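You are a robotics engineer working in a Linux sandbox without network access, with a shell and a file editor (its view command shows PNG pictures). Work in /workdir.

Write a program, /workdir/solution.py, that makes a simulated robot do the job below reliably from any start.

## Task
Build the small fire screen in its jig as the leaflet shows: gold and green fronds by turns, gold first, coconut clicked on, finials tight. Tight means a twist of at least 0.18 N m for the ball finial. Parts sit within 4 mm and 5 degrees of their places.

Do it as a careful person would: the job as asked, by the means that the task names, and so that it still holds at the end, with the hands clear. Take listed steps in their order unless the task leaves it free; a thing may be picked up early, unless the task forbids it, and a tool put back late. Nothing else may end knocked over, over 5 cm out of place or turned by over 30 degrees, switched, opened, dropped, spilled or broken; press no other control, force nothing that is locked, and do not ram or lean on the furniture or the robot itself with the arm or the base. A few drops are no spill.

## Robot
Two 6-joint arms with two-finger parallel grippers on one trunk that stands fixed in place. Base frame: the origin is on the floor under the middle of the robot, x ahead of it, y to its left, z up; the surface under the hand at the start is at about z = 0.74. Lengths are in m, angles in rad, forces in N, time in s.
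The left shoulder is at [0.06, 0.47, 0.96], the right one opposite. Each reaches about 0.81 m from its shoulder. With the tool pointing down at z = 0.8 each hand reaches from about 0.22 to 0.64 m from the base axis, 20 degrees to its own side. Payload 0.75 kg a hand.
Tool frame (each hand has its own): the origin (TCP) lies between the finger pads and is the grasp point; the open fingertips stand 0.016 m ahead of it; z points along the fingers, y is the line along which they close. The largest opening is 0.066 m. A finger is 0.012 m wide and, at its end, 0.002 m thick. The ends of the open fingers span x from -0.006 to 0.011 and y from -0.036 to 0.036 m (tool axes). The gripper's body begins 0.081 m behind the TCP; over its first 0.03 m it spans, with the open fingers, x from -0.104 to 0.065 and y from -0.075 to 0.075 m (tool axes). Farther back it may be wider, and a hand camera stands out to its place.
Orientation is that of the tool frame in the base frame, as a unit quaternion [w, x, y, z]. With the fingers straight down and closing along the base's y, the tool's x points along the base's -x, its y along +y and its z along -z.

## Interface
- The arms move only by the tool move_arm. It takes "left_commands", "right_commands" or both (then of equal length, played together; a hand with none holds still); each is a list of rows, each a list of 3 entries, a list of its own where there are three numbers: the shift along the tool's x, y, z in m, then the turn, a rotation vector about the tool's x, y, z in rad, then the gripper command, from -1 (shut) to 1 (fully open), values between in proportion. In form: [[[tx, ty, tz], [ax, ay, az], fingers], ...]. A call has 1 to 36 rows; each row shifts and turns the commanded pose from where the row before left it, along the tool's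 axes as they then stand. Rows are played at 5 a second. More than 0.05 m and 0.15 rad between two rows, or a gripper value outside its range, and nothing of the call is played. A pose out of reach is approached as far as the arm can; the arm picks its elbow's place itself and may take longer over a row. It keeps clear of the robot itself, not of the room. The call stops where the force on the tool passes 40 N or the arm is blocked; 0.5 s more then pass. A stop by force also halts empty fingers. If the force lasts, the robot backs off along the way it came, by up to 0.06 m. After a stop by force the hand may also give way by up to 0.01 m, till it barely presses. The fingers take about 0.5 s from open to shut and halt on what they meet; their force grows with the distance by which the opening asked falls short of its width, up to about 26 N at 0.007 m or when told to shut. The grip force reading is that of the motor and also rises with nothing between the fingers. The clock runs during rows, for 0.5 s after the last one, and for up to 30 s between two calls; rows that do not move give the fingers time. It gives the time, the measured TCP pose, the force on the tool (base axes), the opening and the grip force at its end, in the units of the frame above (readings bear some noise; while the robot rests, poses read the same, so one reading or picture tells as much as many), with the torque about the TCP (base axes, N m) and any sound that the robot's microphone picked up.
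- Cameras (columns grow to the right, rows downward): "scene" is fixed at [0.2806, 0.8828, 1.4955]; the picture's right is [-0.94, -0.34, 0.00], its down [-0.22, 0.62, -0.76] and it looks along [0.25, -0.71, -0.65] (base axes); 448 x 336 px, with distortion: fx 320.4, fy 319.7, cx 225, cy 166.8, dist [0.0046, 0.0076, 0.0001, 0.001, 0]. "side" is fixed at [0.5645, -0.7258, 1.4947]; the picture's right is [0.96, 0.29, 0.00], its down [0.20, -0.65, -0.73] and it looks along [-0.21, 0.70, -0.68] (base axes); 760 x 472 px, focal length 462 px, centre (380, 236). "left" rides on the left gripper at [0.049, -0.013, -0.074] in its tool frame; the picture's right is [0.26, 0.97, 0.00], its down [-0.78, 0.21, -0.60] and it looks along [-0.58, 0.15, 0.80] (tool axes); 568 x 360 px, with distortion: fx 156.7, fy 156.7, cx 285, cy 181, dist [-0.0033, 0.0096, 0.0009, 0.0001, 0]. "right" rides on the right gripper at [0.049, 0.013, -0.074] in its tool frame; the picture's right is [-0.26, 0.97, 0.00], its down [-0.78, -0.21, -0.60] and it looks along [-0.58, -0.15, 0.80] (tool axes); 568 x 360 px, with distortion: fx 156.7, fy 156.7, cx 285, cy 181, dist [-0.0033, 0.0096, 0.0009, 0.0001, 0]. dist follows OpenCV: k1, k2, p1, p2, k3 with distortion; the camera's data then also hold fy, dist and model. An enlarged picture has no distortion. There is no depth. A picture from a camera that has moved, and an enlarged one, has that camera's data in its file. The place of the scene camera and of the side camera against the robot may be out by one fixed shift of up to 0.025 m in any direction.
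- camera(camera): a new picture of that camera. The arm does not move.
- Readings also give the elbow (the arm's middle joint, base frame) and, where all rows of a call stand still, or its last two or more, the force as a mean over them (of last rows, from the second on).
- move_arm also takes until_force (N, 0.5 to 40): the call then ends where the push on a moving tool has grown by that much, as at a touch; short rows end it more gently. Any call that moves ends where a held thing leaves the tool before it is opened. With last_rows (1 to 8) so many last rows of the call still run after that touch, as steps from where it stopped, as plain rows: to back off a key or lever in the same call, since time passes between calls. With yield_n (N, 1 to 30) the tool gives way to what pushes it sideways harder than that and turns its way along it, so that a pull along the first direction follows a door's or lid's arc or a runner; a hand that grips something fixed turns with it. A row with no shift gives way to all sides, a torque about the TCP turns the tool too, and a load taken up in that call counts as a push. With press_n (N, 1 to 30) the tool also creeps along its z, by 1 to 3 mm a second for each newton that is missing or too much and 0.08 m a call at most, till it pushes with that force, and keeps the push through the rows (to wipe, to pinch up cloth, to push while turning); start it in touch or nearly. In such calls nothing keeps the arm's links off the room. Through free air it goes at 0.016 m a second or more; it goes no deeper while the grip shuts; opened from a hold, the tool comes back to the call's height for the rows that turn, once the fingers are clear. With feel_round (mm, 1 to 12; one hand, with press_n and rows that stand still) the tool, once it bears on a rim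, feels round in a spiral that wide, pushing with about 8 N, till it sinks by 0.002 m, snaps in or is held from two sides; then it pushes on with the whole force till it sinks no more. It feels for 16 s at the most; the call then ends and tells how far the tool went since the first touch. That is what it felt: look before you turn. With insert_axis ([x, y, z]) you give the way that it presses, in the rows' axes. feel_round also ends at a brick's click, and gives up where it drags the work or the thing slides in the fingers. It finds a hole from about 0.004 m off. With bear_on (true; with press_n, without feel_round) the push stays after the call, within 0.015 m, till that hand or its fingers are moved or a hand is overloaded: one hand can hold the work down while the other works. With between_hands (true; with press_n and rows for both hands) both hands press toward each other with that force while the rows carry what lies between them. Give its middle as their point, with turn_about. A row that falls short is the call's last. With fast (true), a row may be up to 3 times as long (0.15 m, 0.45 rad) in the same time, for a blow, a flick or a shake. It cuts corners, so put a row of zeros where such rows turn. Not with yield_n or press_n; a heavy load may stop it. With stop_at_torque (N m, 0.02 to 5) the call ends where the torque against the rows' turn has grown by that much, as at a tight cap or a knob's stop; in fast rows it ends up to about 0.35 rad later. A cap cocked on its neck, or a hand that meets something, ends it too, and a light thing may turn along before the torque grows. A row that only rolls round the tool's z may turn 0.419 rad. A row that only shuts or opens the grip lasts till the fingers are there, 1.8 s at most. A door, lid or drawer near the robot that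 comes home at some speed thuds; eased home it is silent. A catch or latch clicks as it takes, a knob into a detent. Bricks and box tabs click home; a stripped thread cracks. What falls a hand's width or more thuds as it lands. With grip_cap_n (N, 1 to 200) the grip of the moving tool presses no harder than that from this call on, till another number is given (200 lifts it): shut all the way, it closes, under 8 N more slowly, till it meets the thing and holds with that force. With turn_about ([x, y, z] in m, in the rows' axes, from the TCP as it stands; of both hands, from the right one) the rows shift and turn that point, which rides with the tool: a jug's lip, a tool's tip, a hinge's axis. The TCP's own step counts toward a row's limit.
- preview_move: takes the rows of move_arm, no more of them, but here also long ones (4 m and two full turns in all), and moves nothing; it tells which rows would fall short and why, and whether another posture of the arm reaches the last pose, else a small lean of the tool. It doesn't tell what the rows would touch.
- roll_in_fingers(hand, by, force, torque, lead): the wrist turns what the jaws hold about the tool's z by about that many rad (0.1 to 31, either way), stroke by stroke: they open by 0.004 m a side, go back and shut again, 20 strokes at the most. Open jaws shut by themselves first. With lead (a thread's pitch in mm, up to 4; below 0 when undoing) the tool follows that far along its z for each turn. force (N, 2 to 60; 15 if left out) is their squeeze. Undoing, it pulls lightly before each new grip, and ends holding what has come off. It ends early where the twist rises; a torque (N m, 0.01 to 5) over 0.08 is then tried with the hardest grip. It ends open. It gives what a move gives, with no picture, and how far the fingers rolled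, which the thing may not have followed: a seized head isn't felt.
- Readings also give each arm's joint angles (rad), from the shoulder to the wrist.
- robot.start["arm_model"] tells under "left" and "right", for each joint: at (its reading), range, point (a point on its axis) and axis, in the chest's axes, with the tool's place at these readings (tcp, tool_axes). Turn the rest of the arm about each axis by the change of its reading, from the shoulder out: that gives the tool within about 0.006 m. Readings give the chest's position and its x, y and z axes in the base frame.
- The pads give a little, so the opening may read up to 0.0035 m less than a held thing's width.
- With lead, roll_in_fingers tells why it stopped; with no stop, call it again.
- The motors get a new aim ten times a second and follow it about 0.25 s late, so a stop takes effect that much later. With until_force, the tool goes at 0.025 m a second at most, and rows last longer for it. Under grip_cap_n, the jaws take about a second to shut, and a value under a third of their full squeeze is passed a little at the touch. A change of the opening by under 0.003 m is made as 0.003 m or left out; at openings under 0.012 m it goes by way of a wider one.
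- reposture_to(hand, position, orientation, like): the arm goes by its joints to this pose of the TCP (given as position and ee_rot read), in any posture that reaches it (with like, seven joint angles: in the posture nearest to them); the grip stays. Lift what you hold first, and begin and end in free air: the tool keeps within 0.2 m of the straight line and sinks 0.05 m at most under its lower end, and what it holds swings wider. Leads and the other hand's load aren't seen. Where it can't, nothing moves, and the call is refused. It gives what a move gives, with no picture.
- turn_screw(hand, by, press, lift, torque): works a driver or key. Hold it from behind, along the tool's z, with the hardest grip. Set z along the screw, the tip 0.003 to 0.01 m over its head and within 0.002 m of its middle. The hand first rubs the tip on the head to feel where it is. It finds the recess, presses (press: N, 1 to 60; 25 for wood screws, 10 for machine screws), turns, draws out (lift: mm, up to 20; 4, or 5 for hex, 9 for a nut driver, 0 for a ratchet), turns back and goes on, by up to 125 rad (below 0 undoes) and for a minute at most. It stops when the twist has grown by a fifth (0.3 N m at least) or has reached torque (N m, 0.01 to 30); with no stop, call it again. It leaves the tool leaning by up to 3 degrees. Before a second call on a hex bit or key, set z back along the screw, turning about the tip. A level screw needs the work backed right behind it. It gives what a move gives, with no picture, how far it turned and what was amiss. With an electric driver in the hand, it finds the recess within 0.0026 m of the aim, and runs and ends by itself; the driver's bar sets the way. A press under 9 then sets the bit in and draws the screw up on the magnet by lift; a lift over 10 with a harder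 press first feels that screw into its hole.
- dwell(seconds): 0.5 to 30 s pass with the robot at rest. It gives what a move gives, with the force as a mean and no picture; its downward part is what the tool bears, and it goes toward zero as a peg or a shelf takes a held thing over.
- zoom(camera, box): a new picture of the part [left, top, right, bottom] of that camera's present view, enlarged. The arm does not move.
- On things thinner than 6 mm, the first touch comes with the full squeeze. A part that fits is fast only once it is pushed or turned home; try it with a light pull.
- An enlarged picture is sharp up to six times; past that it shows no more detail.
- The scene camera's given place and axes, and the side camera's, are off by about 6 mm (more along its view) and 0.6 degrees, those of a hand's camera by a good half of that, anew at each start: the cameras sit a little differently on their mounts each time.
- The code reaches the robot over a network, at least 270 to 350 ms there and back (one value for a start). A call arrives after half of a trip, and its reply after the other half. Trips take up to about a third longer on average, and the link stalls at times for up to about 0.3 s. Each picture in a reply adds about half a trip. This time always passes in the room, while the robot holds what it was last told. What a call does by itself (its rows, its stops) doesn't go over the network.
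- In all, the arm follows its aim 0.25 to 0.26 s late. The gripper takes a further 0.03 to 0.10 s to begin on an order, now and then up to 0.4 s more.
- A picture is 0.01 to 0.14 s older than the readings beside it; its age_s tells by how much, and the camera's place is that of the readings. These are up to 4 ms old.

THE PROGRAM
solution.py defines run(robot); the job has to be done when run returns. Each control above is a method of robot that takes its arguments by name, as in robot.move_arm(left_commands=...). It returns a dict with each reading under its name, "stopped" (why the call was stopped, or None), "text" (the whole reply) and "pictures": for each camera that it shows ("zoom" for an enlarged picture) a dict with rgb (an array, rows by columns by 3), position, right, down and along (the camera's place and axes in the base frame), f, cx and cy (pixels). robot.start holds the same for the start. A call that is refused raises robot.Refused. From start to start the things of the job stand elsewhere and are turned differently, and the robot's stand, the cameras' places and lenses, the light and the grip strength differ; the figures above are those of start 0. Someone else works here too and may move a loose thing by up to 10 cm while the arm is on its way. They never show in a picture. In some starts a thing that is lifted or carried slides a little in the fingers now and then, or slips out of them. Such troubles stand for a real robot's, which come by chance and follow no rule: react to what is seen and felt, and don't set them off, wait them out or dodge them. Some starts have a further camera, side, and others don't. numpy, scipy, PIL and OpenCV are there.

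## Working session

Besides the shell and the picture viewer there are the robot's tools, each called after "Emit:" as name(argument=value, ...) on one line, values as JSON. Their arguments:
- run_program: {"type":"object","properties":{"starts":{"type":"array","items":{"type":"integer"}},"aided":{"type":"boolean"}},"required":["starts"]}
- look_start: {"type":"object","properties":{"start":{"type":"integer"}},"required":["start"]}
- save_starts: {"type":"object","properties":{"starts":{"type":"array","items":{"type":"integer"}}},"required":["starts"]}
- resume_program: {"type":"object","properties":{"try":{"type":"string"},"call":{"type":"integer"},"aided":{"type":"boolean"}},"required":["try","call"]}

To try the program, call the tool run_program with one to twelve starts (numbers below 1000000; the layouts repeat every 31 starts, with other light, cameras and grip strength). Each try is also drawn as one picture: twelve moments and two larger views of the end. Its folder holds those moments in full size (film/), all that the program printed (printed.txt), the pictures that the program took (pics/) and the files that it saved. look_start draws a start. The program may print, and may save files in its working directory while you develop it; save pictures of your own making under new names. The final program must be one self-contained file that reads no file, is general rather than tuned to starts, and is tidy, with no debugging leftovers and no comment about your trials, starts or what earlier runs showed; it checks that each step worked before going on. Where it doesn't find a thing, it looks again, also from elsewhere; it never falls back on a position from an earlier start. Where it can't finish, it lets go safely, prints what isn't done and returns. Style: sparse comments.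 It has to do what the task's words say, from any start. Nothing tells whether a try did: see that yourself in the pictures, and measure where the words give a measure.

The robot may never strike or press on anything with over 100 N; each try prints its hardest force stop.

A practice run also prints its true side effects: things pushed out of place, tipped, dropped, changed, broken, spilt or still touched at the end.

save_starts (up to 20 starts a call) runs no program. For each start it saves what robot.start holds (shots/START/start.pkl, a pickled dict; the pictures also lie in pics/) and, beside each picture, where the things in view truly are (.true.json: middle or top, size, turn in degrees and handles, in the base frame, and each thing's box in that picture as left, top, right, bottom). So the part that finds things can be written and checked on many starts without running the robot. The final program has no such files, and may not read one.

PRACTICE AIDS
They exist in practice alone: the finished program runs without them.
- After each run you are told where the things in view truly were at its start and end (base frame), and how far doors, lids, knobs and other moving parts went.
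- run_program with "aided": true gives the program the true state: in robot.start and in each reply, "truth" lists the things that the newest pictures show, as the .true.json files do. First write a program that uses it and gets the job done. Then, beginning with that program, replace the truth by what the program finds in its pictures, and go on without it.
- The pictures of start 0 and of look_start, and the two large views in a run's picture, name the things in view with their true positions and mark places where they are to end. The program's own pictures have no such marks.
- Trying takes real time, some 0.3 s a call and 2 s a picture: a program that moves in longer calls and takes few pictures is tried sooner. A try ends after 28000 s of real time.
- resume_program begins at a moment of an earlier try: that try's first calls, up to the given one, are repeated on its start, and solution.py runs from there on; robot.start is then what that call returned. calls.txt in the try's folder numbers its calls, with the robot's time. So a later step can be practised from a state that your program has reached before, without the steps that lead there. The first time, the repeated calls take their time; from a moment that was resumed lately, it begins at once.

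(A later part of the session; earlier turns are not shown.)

View /workdir/runs/015_start47/film.png

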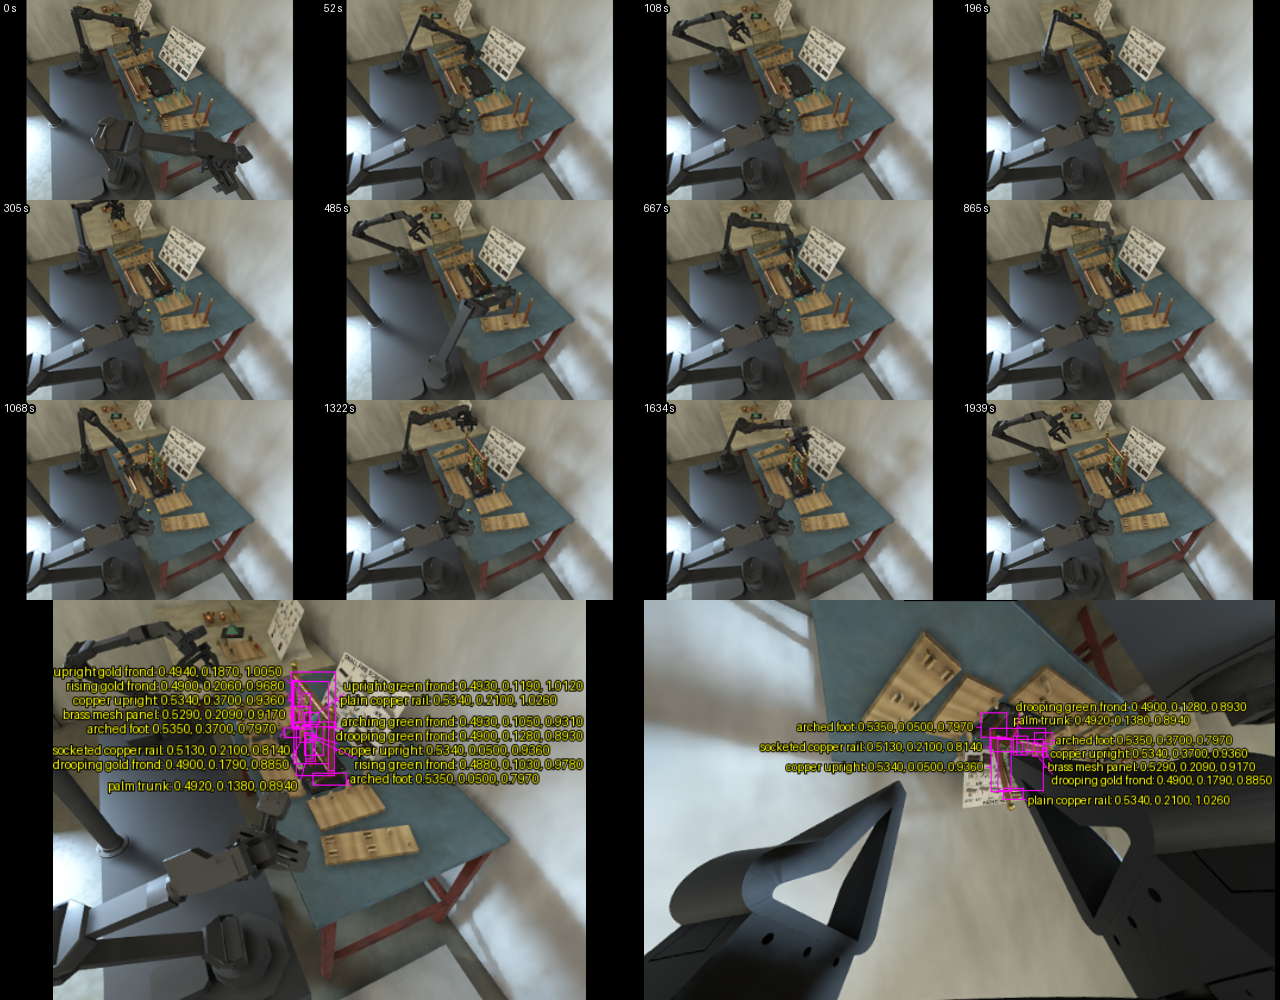

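```bash
cd /workdir; cat src/e_arm.py; sed -n 1,152p src/b_models.py
```

```text
# ---------------------------------------------------------------- arms

UPPER_ARM, ELBOW_OFFSET, FOREARM, HAND = 0.30585, 0.19595, 0.3, 0.19974
LOWEST = np.array([-3.05, -1.81, 0.04, -3.05, -1.83, -3.05])
HIGHEST = np.array([3.05, 1.22, 3.1, 3.05, 2.19, 3.05])
SOFTNESS = np.array([2.4, 2.42, 2.23, 11.4, 6.4, 20.0]) * 1e-3  # rad per N m
LINK_WEIGHTS = [(7.75, (0, 0, 0.208, 1)), (7.26, (0, 0, 0.186, 1)), (7.85, (-0.01, 0, -0.115, 1))]
LIFT_LIMIT = 11.7  # N m of load beyond which the shoulder can be lowered but not raised
WIDE_OPEN, FULL_GRIP = 0.066, 200
PLAY = doubt(0.2, 0.7)
FINGERS = [Shape([s.at(R=np.diag([1, side, 1])) for s in finger_shape()]) for side in (1, -1)]
PALM = Shape(palm_shape())
LINK = Shape([rod(ROBOT, 48, -45, 320, n=8, weight=0)])


def arm_links(q):
    """Poses of upper arm, forearm and tool as seen from the shoulder."""
    q = np.moveaxis(q, -1, 0)
    upper, fore = rz(q[0]) @ ry(q[1] + ELBOW_OFFSET), rz(q[0]) @ ry(q[1] + q[2])
    tool = fore @ rz(q[3]) @ ry(q[4]) @ rz(q[5])
    elbow = UPPER_ARM * upper[..., 2]
    return pose(upper), pose(fore, elbow), pose(tool, elbow + FOREARM * fore[..., 2] + HAND * tool[..., 2])


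def joint_twists(q):
    """Axis and moment of each joint, one per row."""
    upper, fore, tool = arm_links(q)
    elbow, wrist = fore[:3, 3], apply(tool, -HAND * EZ)
    axes = np.array([EZ, upper[:3, 1], upper[:3, 1], fore[:3, 2], fore[:3, :3] @ rz(q[3])[:, 1], tool[:3, 2]])
    return np.column_stack([axes, cross([0 * EZ, 0 * EZ, elbow, wrist, wrist, wrist], axes)])


def joint_torques(twists, point, force):
    return twists @ np.concatenate([cross(point, force), force])


def arm_angles(T, bend):
    """Joint angles for tool poses as seen from the shoulder, with the wrist bent to the side given by bend."""
    wrist = T[..., :3, 3] - HAND * T[..., :3, 2]
    d = np.clip(norm(wrist), 0.05, UPPER_ARM + FOREARM - 1e-9)
    lean = np.arctan2(norm(wrist[..., :2]), wrist[..., 2])
    upper = lean - np.arccos((UPPER_ARM ** 2 + d * d - FOREARM ** 2) / (2 * UPPER_ARM * d)) - ELBOW_OFFSET
    fore = lean + np.arccos((FOREARM ** 2 + d * d - UPPER_ARM ** 2) / (2 * FOREARM * d))
    waist = np.arctan2(wrist[..., 1], wrist[..., 0])
    W = np.swapaxes(rz(waist) @ ry(fore), -1, -2) @ T[..., :3, :3]
    angles = (waist, upper, fore - upper, np.arctan2(bend * W[..., 1, 2], bend * W[..., 0, 2]),
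              bend * np.arccos(np.clip(W[..., 2, 2], -1, 1)), np.arctan2(bend * W[..., 2, 1], -bend * W[..., 2, 0]))
    return np.stack(np.broadcast_arrays(*angles), -1)


def leeway(q):
    """How far the joints are from their limits, a straight elbow and a straight wrist."""
    limits = np.minimum(q - LOWEST, HIGHEST - q).min(-1)
    return np.minimum(limits, np.minimum(0.6 * (q[..., 2] - ELBOW_OFFSET - 0.2), np.abs(q[..., 4]) - 0.2))


def shoulder_load(q, weight, point):
    """Torque on the shoulder from the arm and from a weight at this point of the tool's frame."""
    links = arm_links(q)
    moment = sum(w * M[..., :2, :] @ centre for (w, centre), M in zip(LINK_WEIGHTS, links))
    moment = moment + weight * ((links[2][..., :2, :3] @ point[..., None])[..., 0] + links[2][..., :2, 3])
    return moment[..., 0] * np.cos(q[..., 0]) + moment[..., 1] * np.sin(q[..., 0])


class Joints(Frame):
    def __init__(self, parent, slot, q):
        super().__init__(parent.belief, parent, slot)
        self.q, self.offsets, self.cached = q, None, None

    def current(self):
        if self.offsets is not self.belief.values[self.slot]:
            self.offsets = self.belief.values[self.slot]
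            self.cached = arm_links(self.q + self.offsets)[2], joint_twists(self.q + self.offsets).T
        return self.cached

    @property
    def local(self):
        return self.current()[0]

    def own_rates(self):
        return adjoint(self.parent.pose) @ self.current()[1]


class Arm:
    """Relates readings to true poses, and wanted joint angles to the commands that give them."""

    def __init__(self, belief, name, start):
        self.belief, self.name, self.side = belief, name, 1 if name == 'left' else -1
        self.signs = np.array([-self.side, 1, 1, -self.side, 1, -self.side])
        self.shoulder = np.array([0.06, 0.47 * self.side, 0.96])
        s = self.side
        mount = pose(square_up([[0.257 * s, -0.7756, -0.5767], [0.9664, 0.206 * s, 0.153 * s], [0, -0.5966, 0.8025]]),
                     (0.0485, -0.013 * s, -0.0737))
        self.base = Frame(belief, None, belief.add(pose(p=self.shoulder), doubt(0.3, 4)))
        self.offsets = belief.add(np.zeros(6), np.diag(np.square([0.015, 0.015, 0.015, 0.033, 0.033, 0.033])))
        self.mount = belief.add(mount, doubt(0.5, (3.5, 3.5, 6)))
        self.play_slots = [belief.add(np.eye(4), PLAY) for _ in range(7)]
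        self.held, self.pictured, self.opening = None, False, WIDE_OPEN
        self.sense, self.push = np.zeros(6), np.zeros(6)
        self.q = self.angles(start)
        self.read(start)
        self.commanded = self.command_for(self.q)

    def angles(self, reply):
        """The coarse joint readings, refined by the finer position reading."""
        q = np.delete(reply[self.name + '_joint angles'], 2) * self.signs
        tip, twists = arm_links(q)[2][:3, 3], joint_twists(q)
        J = twists[:, 3:] + cross(twists[:, :3], tip)
        return q + J @ np.linalg.solve(J.T @ J + 0.04 * np.eye(3), reply[self.name + '_position'] - self.shoulder - tip)

    def read(self, reply):
        belief, q, old = self.belief, self.angles(reply), self.play_slots[0]
        travel = np.abs(q - self.q) @ [2, 2, 2, 1, 1, 1]
        if travel > 0.012:
            if self.pictured:
                self.play_slots, self.pictured = self.play_slots[1:] + [old], False
            belief.fade(old, self.play_slots[0], np.exp(-0.02 - 0.25 * travel), PLAY)
        self.q, self.width = q, reply[self.name + '_grip_width']
        self.tool = Frame(belief, Joints(self.base, self.offsets, q), self.play_slots[0])
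        self.camera = Frame(belief, self.tool, self.mount)
        self.fingers = [Frame(belief, self.tool, offset=shift(y=side * self.width / 2), shape=shape)
                        for side, shape in zip((1, -1), FINGERS)]
        self.solids = self.fingers + [Frame(belief, self.tool, offset=np.eye(4), shape=PALM)]
        self.solids += [Frame(belief, None, offset=M, shape=LINK) for M in self.links(q)[:2]]
        if self.held:
            self.held.parent = self.tool

    def links(self, q):
        upper, fore, tool = (self.base.pose @ M for M in arm_links(q + self.belief.values[self.offsets]))
        return upper, fore, tool @ self.tool.local

    def solve(self, T, bend=None):
        """The readings at which the tool truly has these poses."""
        offsets = self.belief.values[self.offsets]
        bend = np.sign(self.q[4] + offsets[4]) if bend is None else bend
        return arm_angles(inv(self.base.pose) @ T @ inv(self.tool.local), bend) - offsets

    def overloaded(self, q):
        weight, point = (self.held.weight, apply(self.held.local, self.held.balance)) if self.held else (0, EZ)
        return shoulder_load(q, weight, point) > LIFT_LIMIT

    def command_for(self, q):
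        """The pose to command so that the soft joints come to rest at q despite weight, friction and the push."""
        links, twists = arm_links(q), joint_twists(q)
        tool, tip = links[2], links[2][:3, 3]
        weights = [(w, M[:3] @ centre, last) for (w, centre), M, last in zip(LINK_WEIGHTS, links, (1, 2, 5))]
        if self.held:
            weights.append((self.held.weight, apply(tool @ self.held.local, self.held.balance), 5))
        load = sum(joint_torques(twists, point, -w * EZ) * (np.arange(6) <= last) for w, point, last in weights)
        load = load - joint_torques(twists, tip, self.push[3:]) - twists[:, :3] @ self.push[:3]
        friction = (np.array([2.8, 3.2, 2.7, 3.2, 3.7, 2.8]) + [0, 1.45, 1.1, 0, 0, 0] * np.abs(load)) * 1e-3
        return arm_links(q - SOFTNESS * load - [0, 0.0012, 0, 0, 0, 0] + self.sense * friction)[2]

    def rows(self, path, openings):
        rows, last = [], self.q
        for q, opening in zip(path, openings):
            self.sense, last = np.clip(self.sense + (q - last) / 0.0003, -1, 1), q
            step = inv(self.commanded) @ self.command_for(q)
            step = blend(np.eye(4), step, 1 / max(1, norm(step[:3, 3]) / 0.0495, norm(rotvec(step)) / 0.149))
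            rows.append([step[:3, 3].tolist(), rotvec(step).tolist(), float(np.clip(2 * opening / WIDE_OPEN - 1, -1, 1))])
            self.commanded, self.opening = self.commanded @ step, opening
        return rows

    def settle(self, trust):
        """Corrects the commanded pose, which is only reckoned, by where the free arm has come to rest."""
        self.commanded = blend(self.commanded, self.command_for(self.q), trust)


def paced(corners, pace):
    """Joint angles, one set per row, along straight joint moves with the tool going about pace a row."""
    path = []
    for a, b in zip(corners[:-1], corners[1:]):
        T = arm_links(np.linspace(a, b, 9))[2]
        steps = inv(T[:-1]) @ T[1:]
        turn = min(0.125, 5 * pace)
        count = max(8 * norm(steps[:, :3, 3]).max() / pace, 8 * norm(rotvec(steps)).max() / turn, np.abs(b - a).max() / 0.16)
        path += list(np.linspace(a, b, int(count) + 2)[1:])
    before = path[-2] if len(path) > 1 else corners[0]
    return [0.7 * corners[0] + 0.3 * path[0], *path[:-1], 0.25 * before + 0.75 * path[-1], path[-1]]
def jig_shape():
    side = prism(STEEL, 0, (50.0, 76.1), [(4.0, 10), (11.3, 10), (10.8, 28.7), (9.1, 30.6), (4.4, 24.7)])
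    end = prism(STEEL, 1, np.array([-1, 1]) * 11.2, [(76, 10), (85.1, 10), (85.1, 28.8), (81.0, 28.6), (75.5, 15.7)])
    bolt = rod(STEEL, 5.4, 10, 13.8, weight=1 / 2).at(74.1, 120.0)
    corner = [s.at(y=160) for s in mirrored(1, side) + [end]] + [bolt]
    return [slab(DARK, 89.8, 189.8, 0, 9.1), slab(WHITE, 10.9, 49.7, 9, 10.2).at(-74.0),
            *mirrored(0, *mirrored(1, *corner))]


def rail_rack_shape():
    posts = [rod(WOOD, 10.9, 18, 35, weight=1 / 2), rod(WOOD, 5.3, 35, 67.4, weight=1 / 2)]
    return [slab(WOOD, 62.6, 179.2, 0, 18), rod(WOOD, 9.0, 18, 34, weight=1 / 2).at(3, -88),
            *mirrored(0, *mirrored(1, *[s.at(45, 160) for s in posts]))]


def frond_posts():
    return [s.at(x) for x, top in FROND_POSTS
            for s in (rod(WOOD, 9.0, 18, top), square(WOOD, (7 / 2, top), (7 / 2, top + 12.7)))]


def gold_rack_shape():
    return [box(WOOD, -192.5, 126.7, -19.2, 119.1, 0, 18), slab(WOOD, 11.4, 11.3, 18, 39.9).at(-168.1, 30.1),
            *frond_posts()]


def green_rack_shape():
    return [box(WOOD, -122.5, 126.6, -119.1, 19.3, 0, 18), *frond_posts()]


def foot_rack_shape():
    cleats = mirrored(1, slab(WOOD, 12.6, 3.3, 18, 31.7, weight=1 / 2).at(63.0, 8.2))
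    cleats = mirrored(1, *[s.at(y=27.5) for s in mirrored(0, *cleats)])
    return [box(WOOD, -249.6, 54.5, -51.9, 51.8, 0, 18), *[s.at(-160.0) for s in cleats],
            *[rod(WOOD, 5, 18, 38, weight=0).at(x, y) for x, y in UPRIGHT_PEGS]]


def panel_rack_shape():
    cheeks = mirrored(1, box(WOOD, 70.5, 109.8, 3.4, 15.3, 18, 54.6, weight=1 / 2))
    return [slab(WOOD, 154.7, 44.3, 0, 18), *mirrored(0, *cheeks)]


def easel_shape():
    sheet = box(WHITE, 0, 2, -210, 210, 0, 297, weight=0.4).at(z=3, R=ry(30.5 * DEG))
    apron = [box(TABLE, -30, 0, -212, 212, -1, 0, 0), *mirrored(1, box(TABLE, -30, 150, 212, 290, -1, 0, 0))]
    return [sheet, *apron]


def room_shape():
    table, stand = box(TABLE, 150, 1500, -1500, 1500, 500, 740), box(ROBOT, -500, 200, -800, 800, 500, 840)
    return [table, stand, box(OTHER, 940, 1500, -1500, 1500, 500, 2000), box(ROBOT, -500, 110, -90, 90, 500, 2000)]


def rail_body():
    h = 24.2
    eye = lathe(COPPER, (7.5, 0), (12.5, 0), (12.5, h), (7.5, h)).at(y=160)
    return [*mirrored(1, eye), rod(COPPER, 10.9, -152, 152).at(z=h / 2, R=rx(90 * DEG))]


def channel(root, flare, lip):
    side = 5.7
    outline = [(3, root), (side, root), (side, lip), (5.6, lip), (3, flare)]
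    return mirrored(0, prism(BRASS, 1, (-140, 140), outline))


def socketed_rail_shape():
    top = 28.8
    socket = [rod(COPPER, 12.4, -1.6, top), square(COPPER, (27 / 4, top), (27 / 4, top + 1 / 50)), box(COPPER, 10, 34, -5.9, 5.6, 6.9, 16.9)]
    return [*rail_body(), *channel(21, 37.9, 43.1), *[s.at(-42.1, -88.0) for s in socket]]


def plain_rail_shape():
    return [*rail_body(), *channel(3, -6, -11)]


def foot_shape():
    def arc(half, rise, t):
        angle = 2 * np.arctan(rise / half)
        r = half / np.sin(angle)
        return r * np.sin(t * angle), rise - r + r * np.cos(t * angle)
    h, r, rings = 3.8, 6.4, []
    for t in np.linspace(-1, 1, 13):
        (x0, z0), (x1, z1) = arc(64.0, 24.4, t), arc(75.4, 33.5, t)
        rings.append([(x0, -h, z0), (x0, h, z0), (x1, h, z1 + 5.2), (x1, -h, z1 + 5.3)])
    return [Loft(rings, BRONZE), rod(BRONZE, 11.9, 33.7, 42.7), lathe(BRASS, (r, 43), (r, 91.0), (4.9, 94))]


def trunk_shape():
    lean, top, tenon, spindle = 29.9, 97.8, 5.1, 3.6
    s = spline([(0, 0, 0, 11.3), (0, 1.3, 20, 11.1), (0, 7.6, 40, 10.6), (0, 16.6, 60, 10.2), (0, 27.2, 80, 9.7), (0, lean, top, 10.4)], 9)
    turns = bends(s[:, :3])
    turns[[0, -1]] = np.eye(3)
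    head = [square(BRASS, (spindle, 99), (spindle, 162.2)), lathe(BRASS, (4.0, 162), (1.6, 170.0), (1.0, 170.4))]
    return [tube(COPPER, s[:, :3], turns, s[:, 3]), square(BRASS, (3.9, -26.5), (tenon, -24.5), (tenon, 1)), *[p.at(y=lean) for p in head]]


def frond_shape(kind, side):
    s = spline(FROND_RIBS[kind], 9)
    path, turns = s[:, :3], bends(s[:, :3])
    blade = [np.array([(0, w, 0), (-1 / 2, 0, 0), (0, -w, 0), (1 / 2, 0, 0)]) @ R.T + p for p, R, w in zip(path, turns, s[:, 3])]
    colour, stalk = GOLD if side > 0 else GREEN, np.array([(0, 8, 4), path[0]])
    r = 10.4
    lofts = [rod(colour, r, 0, 8), square(colour, (15 / 4, 8), (15 / 4, 8 + 1 / 50)), tube(colour, stalk, bends(stalk), [2.4] * 2, 8),
             Loft(blade, colour, 2 / 5), tube(OTHER, path, turns, [1] * 8, 8)]
    return [s.at(R=np.diag([1, side, 1])) for s in lofts]


def upright_shape():
    r, thread = 6.7, 4.2
    return [rod(COPPER, 10.8, 0, 201.4), lathe(BRASS, (r, 203), (r, 220.7), (3.9, 226.7)),
            lathe(BRASS, (thread, 224), (thread, 234), (3, 235))]


def finial_shape():
    r, z = 13.3, 27.6
    ball = [(r * np.sin(a), z - r * np.cos(a)) for a in np.arange(30, 180, 16) * DEG]
    return [rod(BRASS, 10.1, 0, 13.0), lathe(BRASS, (9.0, 10), (7.0, 17), weight=0), lathe(BRASS, *ball)]


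def coconut_shape():
    return [rod(BRONZE, 9.3, 0, 7.1),
            lathe(BRONZE, (9.1, 7), (10.7, 11), (11.0, 15), (10.5, 19), (7.5, 23), (5.1, 26.0))]


def panel_shape():
    w, h, t, bar = 146, 202, 2.4, 7.2
    return [slab(BRASS, w, t, 0, bar), slab(BRASS, w, t, h - bar, h), slab(MESH, w - 2, 1, 2, h - 2, weight=0),
            *mirrored(0, box(BRASS, w - bar, w, -t, t, 0, h))]


FROND_POSTS = [(102.0, 107.7), (34.0, 72.6), (-34.0, 37.5), (-102.0, 37.5)]
FROND_RIBS = [
    [(-3.5, 19.1, 0.9, 8.5), (-7.7, 34.9, -10.5, 15.9), (-10.9, 46.8, -32.3, 13.2), (-11.7, 52.1, -53.8, 8.5), (-12.7, 50.7, -78.2, 2.0)],
    [(4.0, 21.1, 3.8, 5.2), (6.6, 33.8, 5.6, 14.0), (8.8, 63.7, -1.3, 14.4), (8.8, 90.1, -19.5, 9.1), (7.6, 107.2, -42.6, 1.9)],
    [(-3.5, 20.1, 5.3, 7.5), (-7.4, 41.6, 16.1, 14.4), (-10.7, 64.4, 25.9, 12.3), (-12.1, 88.5, 26.8, 8.7), (-12.0, 112.6, 14.1, 1.8)],
    [(4.0, 20.0, 9.3, 6.2), (8.5, 33.9, 30.5, 13.5), (9.5, 46.2, 52.7, 11.0), (9.3, 57.8, 66.4, 7.1), (8.4, 74.6, 76.6, 1.8)]]
UPRIGHT_PEGS = [(-25, 27.5), (25, -27.5)]


def finger_shape():
    def level(z, x0, x1, y0, y1):
        inner = (15.5 - z) * 92 / 1000
        return [(x0, inner, z), (x1, inner, z), (x1, y1, z), (x0, y0, z)]
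    knuckle = level(-36, -18.9, 19.4, 23.5, 22.6)
    return [Loft([level(15.3, -1.4, 8.7, 1.1, 1.0), knuckle], ROBOT),
            Loft([knuckle, level(-43, -24, 26, 27, 27), level(-51, -29, 29, 28, 28), level(-60, -28, 24, 28, 28)], ROBOT, 0),
            box(ROBOT, -22, 20, 5, 29, -75, -58, 0)]


def palm_shape():
    return [box(ROBOT, -21, 21, -76, 76, -104, -73, 0), box(ROBOT, -40, 31, -26, 26, -135, -85, 0),
            box(ROBOT, -112, -62, -25, 25, -140, -95, 0), box(ROBOT, -62, -40, -13, 13, -135, -112, 0),
            box(ROBOT, 30, 66, -26, 26, -96, -71, 0), rod(ROBOT, 38, -225, -135, n=8, weight=0)]
```

```bash
cd /workdir; ./st 015 30; cat dev/lib.py dev/dbg.py dev/rec.py
```

```text
44: 10 [605 896s c127] END ['rising green frond'] | 133 foot has moved;134 no grip brings foot to its place;140 foot is not where it was expected;150 foot has moved;151 no grip brings foot to its place;212 no grip brings foot to its place;212 no grip brings foot to its place;231 no grip brings foot to its place;438 arching green frond has moved;518 rising green frond is not where it was expected;545 no grip brings rising green frond to its place;560 no grip brings rising green frond to its place;565 finial is not where it was expected;581 no grip brings rising green frond to its place;581 no grip brings rising green frond to its place;585 finial is not where it was expected;605 no grip brings rising green frond to its place;605 giving up on rising green frond;
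45: 7 [464 614s c96] END ['arching gold frond'] | 266 a move was stopped: arching gold frond slipped out;403 arching gold frond has moved;408 arching gold frond has moved;414 arching gold frond is not where it was expected;463 no grip brings arching gold frond to its place;464 no grip brings arching gold frond to its place;464 no grip brings arching gold frond to its place;464 no grip brings arching gold frond to its place;464 no grip brings arching gold frond to its place;464 no grip brings arching gold frond to its place;464 no grip brings arching gold frond to its place;464 no grip brings arching gold frond to its place;464 giving up on arching gold frond;
46: 20 [1408 2706s c203] END [] | 37 no grip moves trunk aside;150 left arm cannot follow a straight line;152 a move was stopped: stopped in row 10 (left hand): arm w;159 socketed rail has moved;374 rising gold frond sticks to gold rack;538 a move was stopped: stopped in row 4 (left hand): force ;547 no grip brings coconut to its place;547 no grip brings coconut to its place;549 coconut is not where it was expected;613 no clear path for right arm;619 upright has moved;636 upright has moved;736 panel does not sit in its place;746 a move was stopped: stopped in row 6 (left hand): arm wa;768 panel does not sit in its place;799 left arm cannot follow a straight line;802 panel has moved;820 plain rail has moved;841 plain rail sticks to rail rack;856 a move was stopped: plain rail slipped out;914 plain rail does not sit in its place;983 a move was stopped: finial slipped out;1022 a move was stopped: finial slipped out;1192 finial does not run down its thread;1402 not tight;
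47: 20 [1042 1939s c82] END [] | 213 a move was stopped: trunk slipped out;675 plain rail does not sit in its place;1036 not tight;
48: 8 [419 598s c93] END ['arching green frond'] | 219 trunk has moved;358 a move was stopped: arching green frond slipped out;418 no grip brings arching green frond to its place;419 no grip brings arching green frond to its place;419 no grip brings arching green frond to its place;419 no grip brings arching green frond to its place;419 no grip brings arching green frond to its place;419 no grip brings arching green frond to its place;419 no grip brings arching green frond to its place;419 no grip brings arching green frond to its place;419 no grip brings arching green frond to its place;419 no grip brings arching green frond to its place;419 no grip brings arching green frond to its place;419 giving up on arching green frond;
49: 10 [501 843s c75] END ['rising green frond'] | 151 trunk has moved;168 trunk has moved;175 trunk has moved;182 trunk has moved;188 trunk has moved;196 trunk has moved;394 rising green frond sticks to green rack;414 rising green frond sticks to green rack;428 rising green frond has moved;443 rising green frond has moved;456 rising green frond sticks to green rack;478 rising green frond sticks to green rack;500 rising green frond sticks to green rack;500 giving up on rising green frond;
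50: 13 [2218 2081s c186] END ['coconut'] | 548 a move was stopped: coconut slipped out;700 coconut cannot be found;850 coconut cannot be found;1001 coconut cannot be found;1155 coconut cannot be found;1307 coconut cannot be found;1459 coconut cannot be found;1610 coconut cannot be found;1765 coconut cannot be found;1914 coconut cannot be found;2064 coconut cannot be found;2215 coconut cannot be found;2216 giving up on coconut;
51: 20 [1011 1825s c84] END [] | 365 rising green frond sticks to green rack;473 upright green frond does not sit in its place;862 not tight;1005 not tight;
52: 13 [862 1418s c130] END ['socketed rail'] | 273 arching gold frond sticks to gold rack;370 rising gold frond sticks to gold rack;390 rising gold frond sticks to gold rack;431 rising green frond is not where it was expected;494 upright gold frond sticks to gold rack;719 coconut does not go in;719 no grip brings coconut to its place;719 no grip brings coconut to its place;777 coconut is not where it was expected;849 coconut does not go in;859 no grip moves coconut aside;859 no grip moves coconut aside;859 no grip moves coconut aside;859 no grip moves coconut aside;859 no grip moves coconut aside;859 no grip moves coconut aside;859 no grip moves coconut aside;859 no grip moves coconut aside;859 no grip moves coconut aside;859 no grip moves coconut aside;859 no grip moves coconut aside;859 giving up on socketed rail;
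53: 20 [1108 2030s c91] END [] | 323 rising gold frond sticks to gold rack;372 rising green frond sticks to green rack;469 upright green frond does not sit in its place;670 plain rail does not sit in its place;732 finial does not run down its thread;925 not tight;
import os
os.environ['OPENBLAS_NUM_THREADS']='1'
import glob,pickle,json,re,time,sys
NOTE=[print]
def checkpoint(label): pass
def note(*a): NOTE[0](*a)
for _f in sorted(glob.glob('/workdir/src/[a-y]_*.py')): exec(compile(open(_f).read(),_f,'exec'))
from ms import tile,rect
exec(open('/workdir/dev/dbg.py').read()); del run
def calls(run):
    out=[];f=open(f'/workdir/runs/{run}/calls.pkl','rb')
    try:
        while 1: out.append(pickle.load(f))
    except EOFError: pass
    files=sorted([x for x in glob.glob(f'/workdir/runs/{run}/pics/*.png') if '/000_' not in x],key=lambda s:int(s.split('/')[-1].split('_')[0]))
    k=0;last=None
    for c in out:
        if 'left_position' in c['r']: last=c['r']
        c['last']=last
        if c['name'] in('zoom','camera') and k<len(files): c['file']=files[k];k+=1
    return out
def getview(c):
    p=dict(list(c['r']['pictures'].values())[0]); p['rgb']=np.ascontiguousarray(cv2.imread(c['file'])[:,:,::-1])
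    return mkview(p,c['kw']['camera'])
def mkview(p,cam):
    p=dict(p)
    if 'dist' in p:
        K=np.array([[p['f'],0,p['cx']-.5],[0,p['fy'],p['cy']-.5],[0,0,1]]);K2=K.copy();K2[1,1]=p['f']
        p['rgb']=cv2.undistort(p['rgb'],K,np.array(p['dist']),None,K2)
    v=View(p,cam); v.p=p; return v
def draw(view,p,scale=1,good=None):
    im=cv2.resize(view.rgb[:,:,::-1],None,fx=scale,fy=scale,interpolation=cv2.INTER_CUBIC)
    for k,u in enumerate(p.uv):
        x,y=np.round((u+.5)*scale-.5).astype(int)
        col=((0,255,0) if p.rim[k] else (255,255,0)) if good is None or good[k] else (255,0,255)
        if 0<=y<im.shape[0] and 0<=x<im.shape[1]: im[y:y+2,x:x+2]=col
    return im
def planar(x,y,yaw,z=TABLE_Z): return pose(rz(yaw),(x,y,z))
def from_truth(tr):
    "rack poses from the true part places"
    g=lambda n:[t for t in tr if t['name']==n]; c=lambda n:np.array(g(n)[0]['centre'])
    out={}
    yaw=(g('plain copper rail')[0]['yaw']+90)*DEG
    out['rail_rack']=planar(*c('plain copper rail')[:2],yaw)@shift(.045)
    for col,sg in(('gold',1),('green',-1)):
        yaw=np.median([t['yaw']+90 for t in tr if col in t['name']])*DEG
        out[col+'_rack']=planar(*c(f'arching {col} frond')[:2],yaw)@shift(-.035,-sg*.047)
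    u=g('copper upright'); out['foot_rack']=planar(*np.mean([t['centre'][:2] for t in u],0),(u[0]['yaw']+90)*DEG)
    out['panel_rack']=planar(*c('brass mesh panel')[:2],g('brass mesh panel')[0]['yaw']*DEG)
    return out
"dev helpers that the #dev lines call"
np.set_printoptions(suppress=True,linewidth=200,precision=2)
SHOW=[None]
def miss(A,B): return f'{np.round((A[:3,3]-B[:3,3])*1e3,1)}mm {np.round(rotvec(A[:3,:3]@B[:3,:3].T)/DEG,1)}deg'
def describe(leg):
    g=leg.grip; t=lambda q:round(np.arccos(-arm_links(q)[2][2,2])/DEG)
    return f'{leg.kind} {leg.arm.name} at {np.round(g.point*1e3).astype(int).tolist()} tilt {t(leg.q_from)}>{t(leg.q_to)} lee {leeway(leg.q_from):.2f} {leeway(leg.q_to):.2f} q4 {leg.q_from[4]:.1f} {leg.q_to[4]:.1f}'
def show(scene,views,part,matches,state):
    new=scene.belief.values; M=part.pose; scene.belief.values=state[0]; M0=part.pose; scene.belief.values=new
    note('look',part.name,[v.camera for v in views],miss(M,M0),' '.join(f'{getattr(b,"name","f")[:9]}:{m[0]:.2f}/{m[1]:.0f}' for b,m in matches.items() if m[1]>0))
    if SHOW[0] and views and any(m[1] for m in matches.values()):
        seen,like=scene.last; ims=[]; k=0; P={}
        for v,_,p,_ in seen: p.like=like[k:k+len(p)]; k+=len(p); P.setdefault(v,[]).append(p)
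        for v in views:
            if v in P: p=Rows.join(P[v]); ims.append(draw(v,p,1,p.like>.1))
            else: ims.append(v.rgb[:,:,::-1])
        cv2.imwrite(SHOW[0](),tile([cv2.resize(i,(568,353),interpolation=cv2.INTER_AREA) if i.shape[1]>600 else i for i in ims],2),[1,88])
def snapshot(J):
    S=J.scene; ix=lambda b:None if b is None else 'ground' if b is S.ground else S.bodies.index(b) if b in S.bodies else 'tool'
    return dict(clear=J.jig_clear,belief=S.belief.state(),bodies=[(ix(b.parent),b.found,getattr(b,'sunk',0),b.wobble) for b in S.bodies],seats=[ix(s.part) for s in J.seats],
      casts={c:l.cast for c,l in J.sight.lenses.items()},
      arms=[({k:getattr(a,k,None) for k in 'play_slots opening sense q commanded width grip'.split()},ix(a.held)) for a in J.arms])
def restore(J,d):
    S=J.scene; S.belief.restore(d['belief']); ob=lambda i:None if i is None else S.ground if i in('ground','tool') else S.bodies[i]
    for b,(p,b.found,b.sunk,b.wobble) in zip(S.bodies,d['bodies']): b.parent=ob(p)
    J.jig_clear=d.get('clear',any(d['seats']))
    for s,i in zip(J.seats,d['seats']): s.part=ob(i)
    for c,l in J.sight.lenses.items(): l.cast=d['casts'][c]
    for a,(v,h) in zip(J.arms,d['arms']):
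        a.__dict__.update(v); a.held=ob(h); setq(a,a.q)
def setq(a,q):
    a.q=q; a.read({a.name+'_joint angles':np.insert(q*a.signs,2,0),a.name+'_position':arm_links(q)[2][:3,3]+a.shoulder,a.name+'_grip_width':a.width})
def track(paths,reply):
    import inspect
    with open('track.pkl','ab') as f:
        for a,p in paths.items(): pickle.dump(dict(arm=a.name,want=p[-1],q=a.q,sense=a.sense,push=a.push.copy(),held=a.held and a.held.name,F=reply[a.name+'_wrist_force'],T=reply[a.name+'_wrist_torque'],by=[sys._getframe(k).f_code.co_name for k in(2,3)],n=len(p),cmd=a.commanded),f)
def sounds(reply): return ' '.join(l for l in reply['text'].split('\n') if not re.match('left|right|chest|time_s|stops so|$',l) and 'picture' not in l)[:110]
"records all calls of a run"
import os,pickle,time,numpy as np,cv2
class Rec:
    def __init__(s,robot,n=0):
        s.robot=robot; s.lastname=''; s.start=robot.start; s.Refused=robot.Refused; s.n=n; s.t0=time.time(); s.time=robot.start.get('time_s',0); s.truth=robot.start.get('truth')
        s.num=int(os.getcwd().split('start')[-1].split('_')[0])
        s.f=open('log.txt','w'); s.save('start',{},robot.start)
    def log(s,*a):
        print(f'[{s.n} {s.time:.0f}s c{time.process_time():.0f}]',*a,file=s.f,flush=True)
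    def save(s,name,kw,r):
        d={k:v for k,v in r.items() if k!='pictures'}
        d['pictures']={c:{k:v for k,v in p.items() if k!='rgb'} for c,p in r.get('pictures',{}).items()}
        with open('calls.pkl','ab') as f: pickle.dump(dict(name=name,kw=kw,r=d,n=s.n,wall=time.time()-s.t0),f)
    def __getattr__(s,name):
        if name.startswith('_'): raise AttributeError(name)
        def call(**kw):
            try: r=getattr(s.robot,name)(**kw)
            except s.Refused as e: s.log('REFUSED',name,e); raise
            s.lastname=name; s.n+=1; s.time=r.get('time_s',s.time)
            if r.get('truth'): s.truth=r['truth']
            if r['stopped']: s.log('STOP',name,r['stopped'])
            s.save(name,kw,r); return r
        return call
```

```bash
cd /workdir; cat > lr <<'EOF'
#!/bin/bash
# lr run from to [cols]: compact log between call numbers
awk -v a=$2 -v b=$3 '{n=substr($1,2)+0; if(n>=a&&n<=b)print}' /workdir/runs/$1/log.txt | grep -v "] register\|survey {" | sed -E "s/^\[([0-9]+) [0-9]+s c[0-9]+\]/\1/; s/'(.)(cene|ight|eft)',? ?/\1/g; s/'side',? ?/d/; s/ f:[0-9.\/]+//g; s/ +/ /g; s/\[ /[/g; s/ \]/]/g; s/mm//; s/deg//" | cut -c1-${4:-160}
EOF
chmod +x lr; ./lr 015_start45 252 268; echo; ./lr 015_start48 345 360; echo; ./lr 015_start44 490 520; echo; ./lr 015_start49 375 415
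```

```text
252 glide 0.0 [1. 0.7 0.4] [0.5 -0.4 -0.1] [-0.5 0.1 2.7] [-0.03 0.04 0.01] 
254 look drooping green frond [rl] [0.3 -0.4 -0.4] [-0.1 -0.5 -0.5] drooping :0.88/1647 trunk:0.83/1047 socketed :0.90/1957 foot:0.82/44 jig:0.76/616
254 misfit [1.18 0.33 1.58] [0.3 0.2 1.2] [0.3 -1.5 -0.2]
256 glide 0.0 [-1.4 -1.1 0.3] [-0.2 -0.2 0.1] [5.3 3.9 -0.4] [0.04 -0.08 -0.03] 
258 look drooping green frond [rl] [-4.4 -0.6 -1.3] [4.1 -2.5 2.2] drooping :0.85/1612 trunk:0.94/866 socketed :0.89/2383 foot:0.90/230 jig:0.93/811
258 misfit [0.46 0.45 4.98] [0.2 0.4 0.5] [4.2 -2.1 1.6]
259 ===== drooping green frond call 259
259 plan arching gold frond [5.1] ['fit left at [0, 0, 7] tilt 39>39 lee 0.49 0.24 q4 1.0 1.0']
260 travel right 2 18 [-0.9 -1.4 2.6] [-0.1 -0.1 -0.3] [0.13 -0.99 2.32 0.45 1.15 -0.7]
261 travel left 2 16 [-0.6 -0.8 4.] [0.4 0. 0.1] [-0.04 0.64 1.47 -0.79 1.09 1.89]
263 look arching gold frond [ld] [0.1 -0.2 0.5] [-0.1 -0.8 0.1] arching g:0.86/1680 gold rack:0.93/3111
264 glide 0.0 [1.5 -0.7 -0.1] [-0.1 -0.1 0.1] [-2.8 1. 1.1] [0. 0.08 -0.11] 
265 grip arching gold frond 20.1 20.8
266 STOP move_arm stopped in row 6 (left hand): the held thing left the tool; the coanded pose is now the measured one
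266 TROUBLE a move was stopped: the arching gold frond slipped out
266 -- call 266
267 travel left 2 16 [2.4 0.9 -4.] [0.1 1.3 -0.2] [-0.23 -0.92 2.32 -0.36 1.12 0.7]

346 look arching gold frond [ls] [0.1 -0.9 0.9] [-0.5 -1. -0.2] arching g:0.81/699 trunk:0.82/747 socketed :0.81/1464 foot:0.86/358 jig:0.90/1739
346 misfit [-0.26 0.13 1.25] [0.1 0.1 -0.3] [-0.9 -0.7 -0.6]
348 glide 0.0 [-1.8 0.6 -0.6] [0.1 0.1 0.] [1.1 -0.5 -1.8] [-0.04 -0.05 0.01] 
350 look arching gold frond [sd] [-0.4 0.5 0.4] [-4.1 2.3 1.1] arching g:0.84/799 trunk:0.79/728 socketed :0.82/2427 foot:0.84/755 jig:0.89/1984
350 misfit [0.94 0.34 5.14] [0.2 -0.3 1.] [-4.8 1.7 0.6]
351 ===== arching gold frond call 351
351 plan arching green frond [9.62 14.79] ['fit right at [0, 0, 7] tilt 42>38 lee 0.43 0.25 q4 0.6 0.9']
352 travel left 2 24 [0.7 -0.3 1.4] [-0.1 0.1 0.3] [-0.13 -0.95 2.31 -0.5 1.19 0.71]
353 travel right 2 17 [1.3 1.8 -0.7] [0.1 -0. -0.2] [0.42 0.59 1.6 0.96 0.68 -1.57]
355 look arching green frond [rl] [0.1 0.2 0.4] [0.7 0.4 0.8] arching g:0.86/1475 green rac:0.92/1859
356 glide 0.0 [-0.7 -0.6 -0.] [0. 0.5 0.1] [-3.2 -1.1 2.] [0.02 0.03 0.09] 
357 grip arching green frond 20.4 20.8
358 STOP move_arm stopped in row 7 (right hand): the held thing left the tool; the coanded pose is now the measured one
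358 TROUBLE a move was stopped: the arching green frond slipped out
358 -- call 358
359 travel right 3 19 [2.2 0.6 -3.9] [-0.5 1.3 -0.2] [0.2 -0.95 2.33 0.39 1.18 -0.68]

491 look rising gold frond [ld] [0.1 0.3 0.1] [-0.7 -1.1 -0.6] rising go:0.71/1661 gold rack:0.90/3286
493 travel left 3 20 [0.2 0.3 -1.2] [-0.1 0.3 -0.1] [-0.63 0.61 0.84 -0.22 1.46 0.79]
496 look rising gold frond [lds] [-0.4 -0.7 -0.5] [1.1 0.3 0.3] rising go:0.77/1983 trunk:0.74/546 socketed :0.74/1763 foot:0.87/509 jig:0.90/2569
497 glide 0.0 [0.6 0.3 -1.6] [0.2 0. 0.1] [6.3 -4.7 0.3] [0.04 0.04 -0.03] 
499 look rising gold frond [ld] [0. 0.2 0.4] [-0.1 -0. -0.1] rising go:0.76/1691 trunk:0.76/362 socketed :0.69/1032 foot:0.94/511 jig:0.86/1579
500 glide 0.0 [0.3 0.4 -0.] [0.1 0.2 0.1] [-4.8 3.6 -3.5] [-0.1 -0.04 0.02] 
501 glide 0 [0.2 -0.7 0.6] [-0.1 0.2 -0.1] [6.6 -3.8 1.] [0.06 0.05 -0.01] 
501 level 0 35.3
502 glide -3 [0.4 0.5 -1.6] [0.4 0.1 -0.1] [5.8 -3.2 1.1] [0.04 0.05 -0.02] 
502 level 0 26.5
503 glide -3 [-0.2 -0.3 -3.2] [0.2 0.2 -0.1] [6.6 -3.8 0.5] [0.05 0.07 0.02] 
503 level 0 11.7
504 glide -3 [0.5 0.5 0.6] [0.1 0.1 -0.] [3.9 -2.8 0.9] [0.08 0.05 0.] 
504 level 0 0.6
505 glide 0.0 [0.4 0. -0.2] [-0.2 0.1 0.1] [6. -3.9 0.9] [0.1 0.04 0.01] 
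507 look rising gold frond [ld] [-0.2 -0.4 -0.1] [0.4 -0.8 -0.1] rising go:0.89/1414 trunk:0.76/638 socketed :0.84/1135 foot:0.89/500 jig:0.94/1896
507 misfit [0.83 0.39 0.61] [0.4 -0. 0.8] [0.1 -0.6 0.1]
509 glide 0.0 [-0.1 0.6 1.5] [-0.1 -0. -0.1] [0.3 -0.8 -1.3] [-0.07 -0.07 0.] 
511 look rising gold frond [ld] [-0.4 0.9 1.] [-3.4 0.7 0.7] rising go:0.74/1410 trunk:0.84/550 socketed :0.79/1744 foot:0.89/505 jig:0.90/1972
511 misfit [1.66 0.18 2.79] [0.1 0.1 1.7] [-2.7 0.2 0.6]
512 ===== rising gold frond call 512
512 plan rising green frond [6.89] ['fit right at [-9, -53, 22] tilt 59>56 lee 0.54 0.40 q4 0.8 0.8']
513 travel left 2 15 [0.5 1. 1.] [-0.1 -0.3 -0.1] [-0.09 -0.98 2.33 -0.5 1.18 0.79]
514 travel right 3 17 [1.5 0.8 2.2] [0.2 0.2 0.1] [0.26 0.58 1.93 1.64 0.84 -2.41]
516 look rising green frond [rl] [1.2 -1.9 -0.4] [-2.4 -0.1 -0.6] rising gr:0.08/1196 green rac:0.01/2704
518 look rising green frond [rlsd] [-0.1 -1. 0.7] [-0.9 1.6 0.4] rising gr:0.06/2206 green rac:0.01/5296
518 look rising green frond [rlsd] [3.3 -6.1 7.3] [6.7 9. -9.5] rising gr:0.20/2479 green rac:0.01/5424
518 TROUBLE the rising green frond is not where it was expected
519 -- call 519
520 travel right 3 19 [0. -0.3 -0.3] [0. -0.2 0.] [0.08 -0.99 2.34 0.57 1.18 -0.73]
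520 review green rack

375 look rising gold frond [ld] [-0.2 -0.5 1.] [-0.4 0.4 -0.1] rising go:0.81/1593 trunk:0.77/468 socketed :0.82/1533 jig:0.93/1159
375 misfit [0.34 0.15 0.74] [-0.1 -0.1 0.3] [-0.5 0.5 0.1]
377 glide 0.0 [0.2 -0.6 -4.7] [0.2 0.4 0.] [0.9 -0.9 -2.3] [-0.01 -0.1 0.04] 
379 look rising gold frond [ld] [-0.6 -0.1 0.9] [-2.7 2.2 0.] rising go:0.80/1760 trunk:0.84/547 socketed :0.83/1747 foot:0.80/44 jig:0.89/1542
379 misfit [0.94 0.69 4.26] [-0.7 -0.2 0.9] [-3.2 2.8 0.2]
380 ===== rising gold frond call 380
380 plan rising green frond [6.95] ['fit right at [-9, -53, 22] tilt 44>41 lee 0.52 0.38 q4 0.7 1.0']
381 travel left 2 24 [0.2 -1. -0.3] [-0.1 0.3 -0.7] [-0.34 -1.05 2.34 -0.36 1.15 0.4]
382 travel right 2 15 [-0.4 0.9 0.5] [0.3 -0.1 -0.2] [0.28 0.51 1.83 1.11 0.78 -2.06]
384 look rising green frond [rd] [0.2 0.2 0.1] [0.3 -0.8 -0.2] rising gr:0.83/1674 green rac:0.95/2754
385 glide 0.0 [-0.8 -0.2 0.5] [0.1 -0. -0.3] [-3. -1.4 1.6] [0. 0.05 0.08] 
386 grip rising green frond 5.5 5.0
387 glide 2 [-3.4 -1. -3.9] [-0.3 0.4 0.4] [1.8 1.7 -6.3] [-0.05 0.09 0.01] 
389 look rising green frond [ds] [3.7 1.5 -4.8] [-3.4 1.2 -4.2] rising gr:0.61/1087 green rac:0.12/2321
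391 look rising green frond [dsrl] [0.8 -3.4 -11.4] [-13.6 -0.8 -0.2] rising gr:0.58/1852 green rac:0.29/4658
391 look rising green frond [dsrl] [-1.7 -7.3 -16.1] [-16.4 3.1 -0.5] rising gr:0.74/1849 green rac:0.32/4616
392 glide 0.0 [-0. -1.9 3.3] [0.3 0.2 -0.4] [-5.7 -3.9 7.5] [0. 0.08 0.04] 
394 glide 0.0 [0.1 0.2 -0.1] [-0.3 -0. -0.] [3.5 0.7 -2.3] [-0.03 -0.04 -0.07] 
394 TROUBLE the rising green frond sticks to the green rack
394 -- call 394
395 travel right 2 15 [-1.2 -0.8 0.5] [0.1 0. -0.3] [-0.06 -0.91 2.31 0.66 1.25 -1.]
395 review green rack
402 find green rack [array([0.92, 6938.86]), array([0.92, 6938.88])] [(2.3, [523, -140, 740]), (-inf, [524, -143, 740])]
403 -- call 403
403 plan rising green frond [6.97] ['fit right at [-7, -42, 16] tilt 43>40 lee 0.48 0.38 q4 0.7 0.9']
404 travel right 2 25 [-0.6 -1.4 -0.4] [-0.4 -0.2 -0.2] [0.29 0.51 1.85 1.13 0.73 1.06]
406 look rising green frond [rl] [0.2 0.4 -0.1] [1.1 -1. 0.] rising gr:0.78/1415 green rac:0.47/1925
407 glide 0.0 [-0.7 -1.1 0.] [-0.1 0.2 -0.2] [-2.5 -1.3 1.3] [0.02 0.05 0.08] 
408 grip rising green frond 5.5 5.0
409 glide 2 [-2.5 -1.9 -5.2] [-0.4 0.6 0.2] [4.1 1.8 -7.8] [-0.06 0.01 -0.05] 
411 look rising green frond [rd] [1.6 0.7 -4.6] [-8.5 1. -1.2] rising gr:0.71/1399 green rac:0.30/2235
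412 glide 0.0 [-0.5 -1.9 0.7] [0.2 0.1 0.1] [-5. -3.3 2.7] [0.11 0.08 0.07] 
414 glide 0.0 [0.7 -2.2 1.] [-0.3 -0.1 0.1] [3.8 1. -2.9] [-0.03 -0.05 -0.07] 
414 TROUBLE the rising green frond sticks to the green rack
414 -- call 414
415 travel right 2 25 [-0.5 -0.4 0.] [-0.3 0.3 -0.1] [-0.05 -0.9 2.3 0.65 1.25 -0.99]
415 review green rack
```

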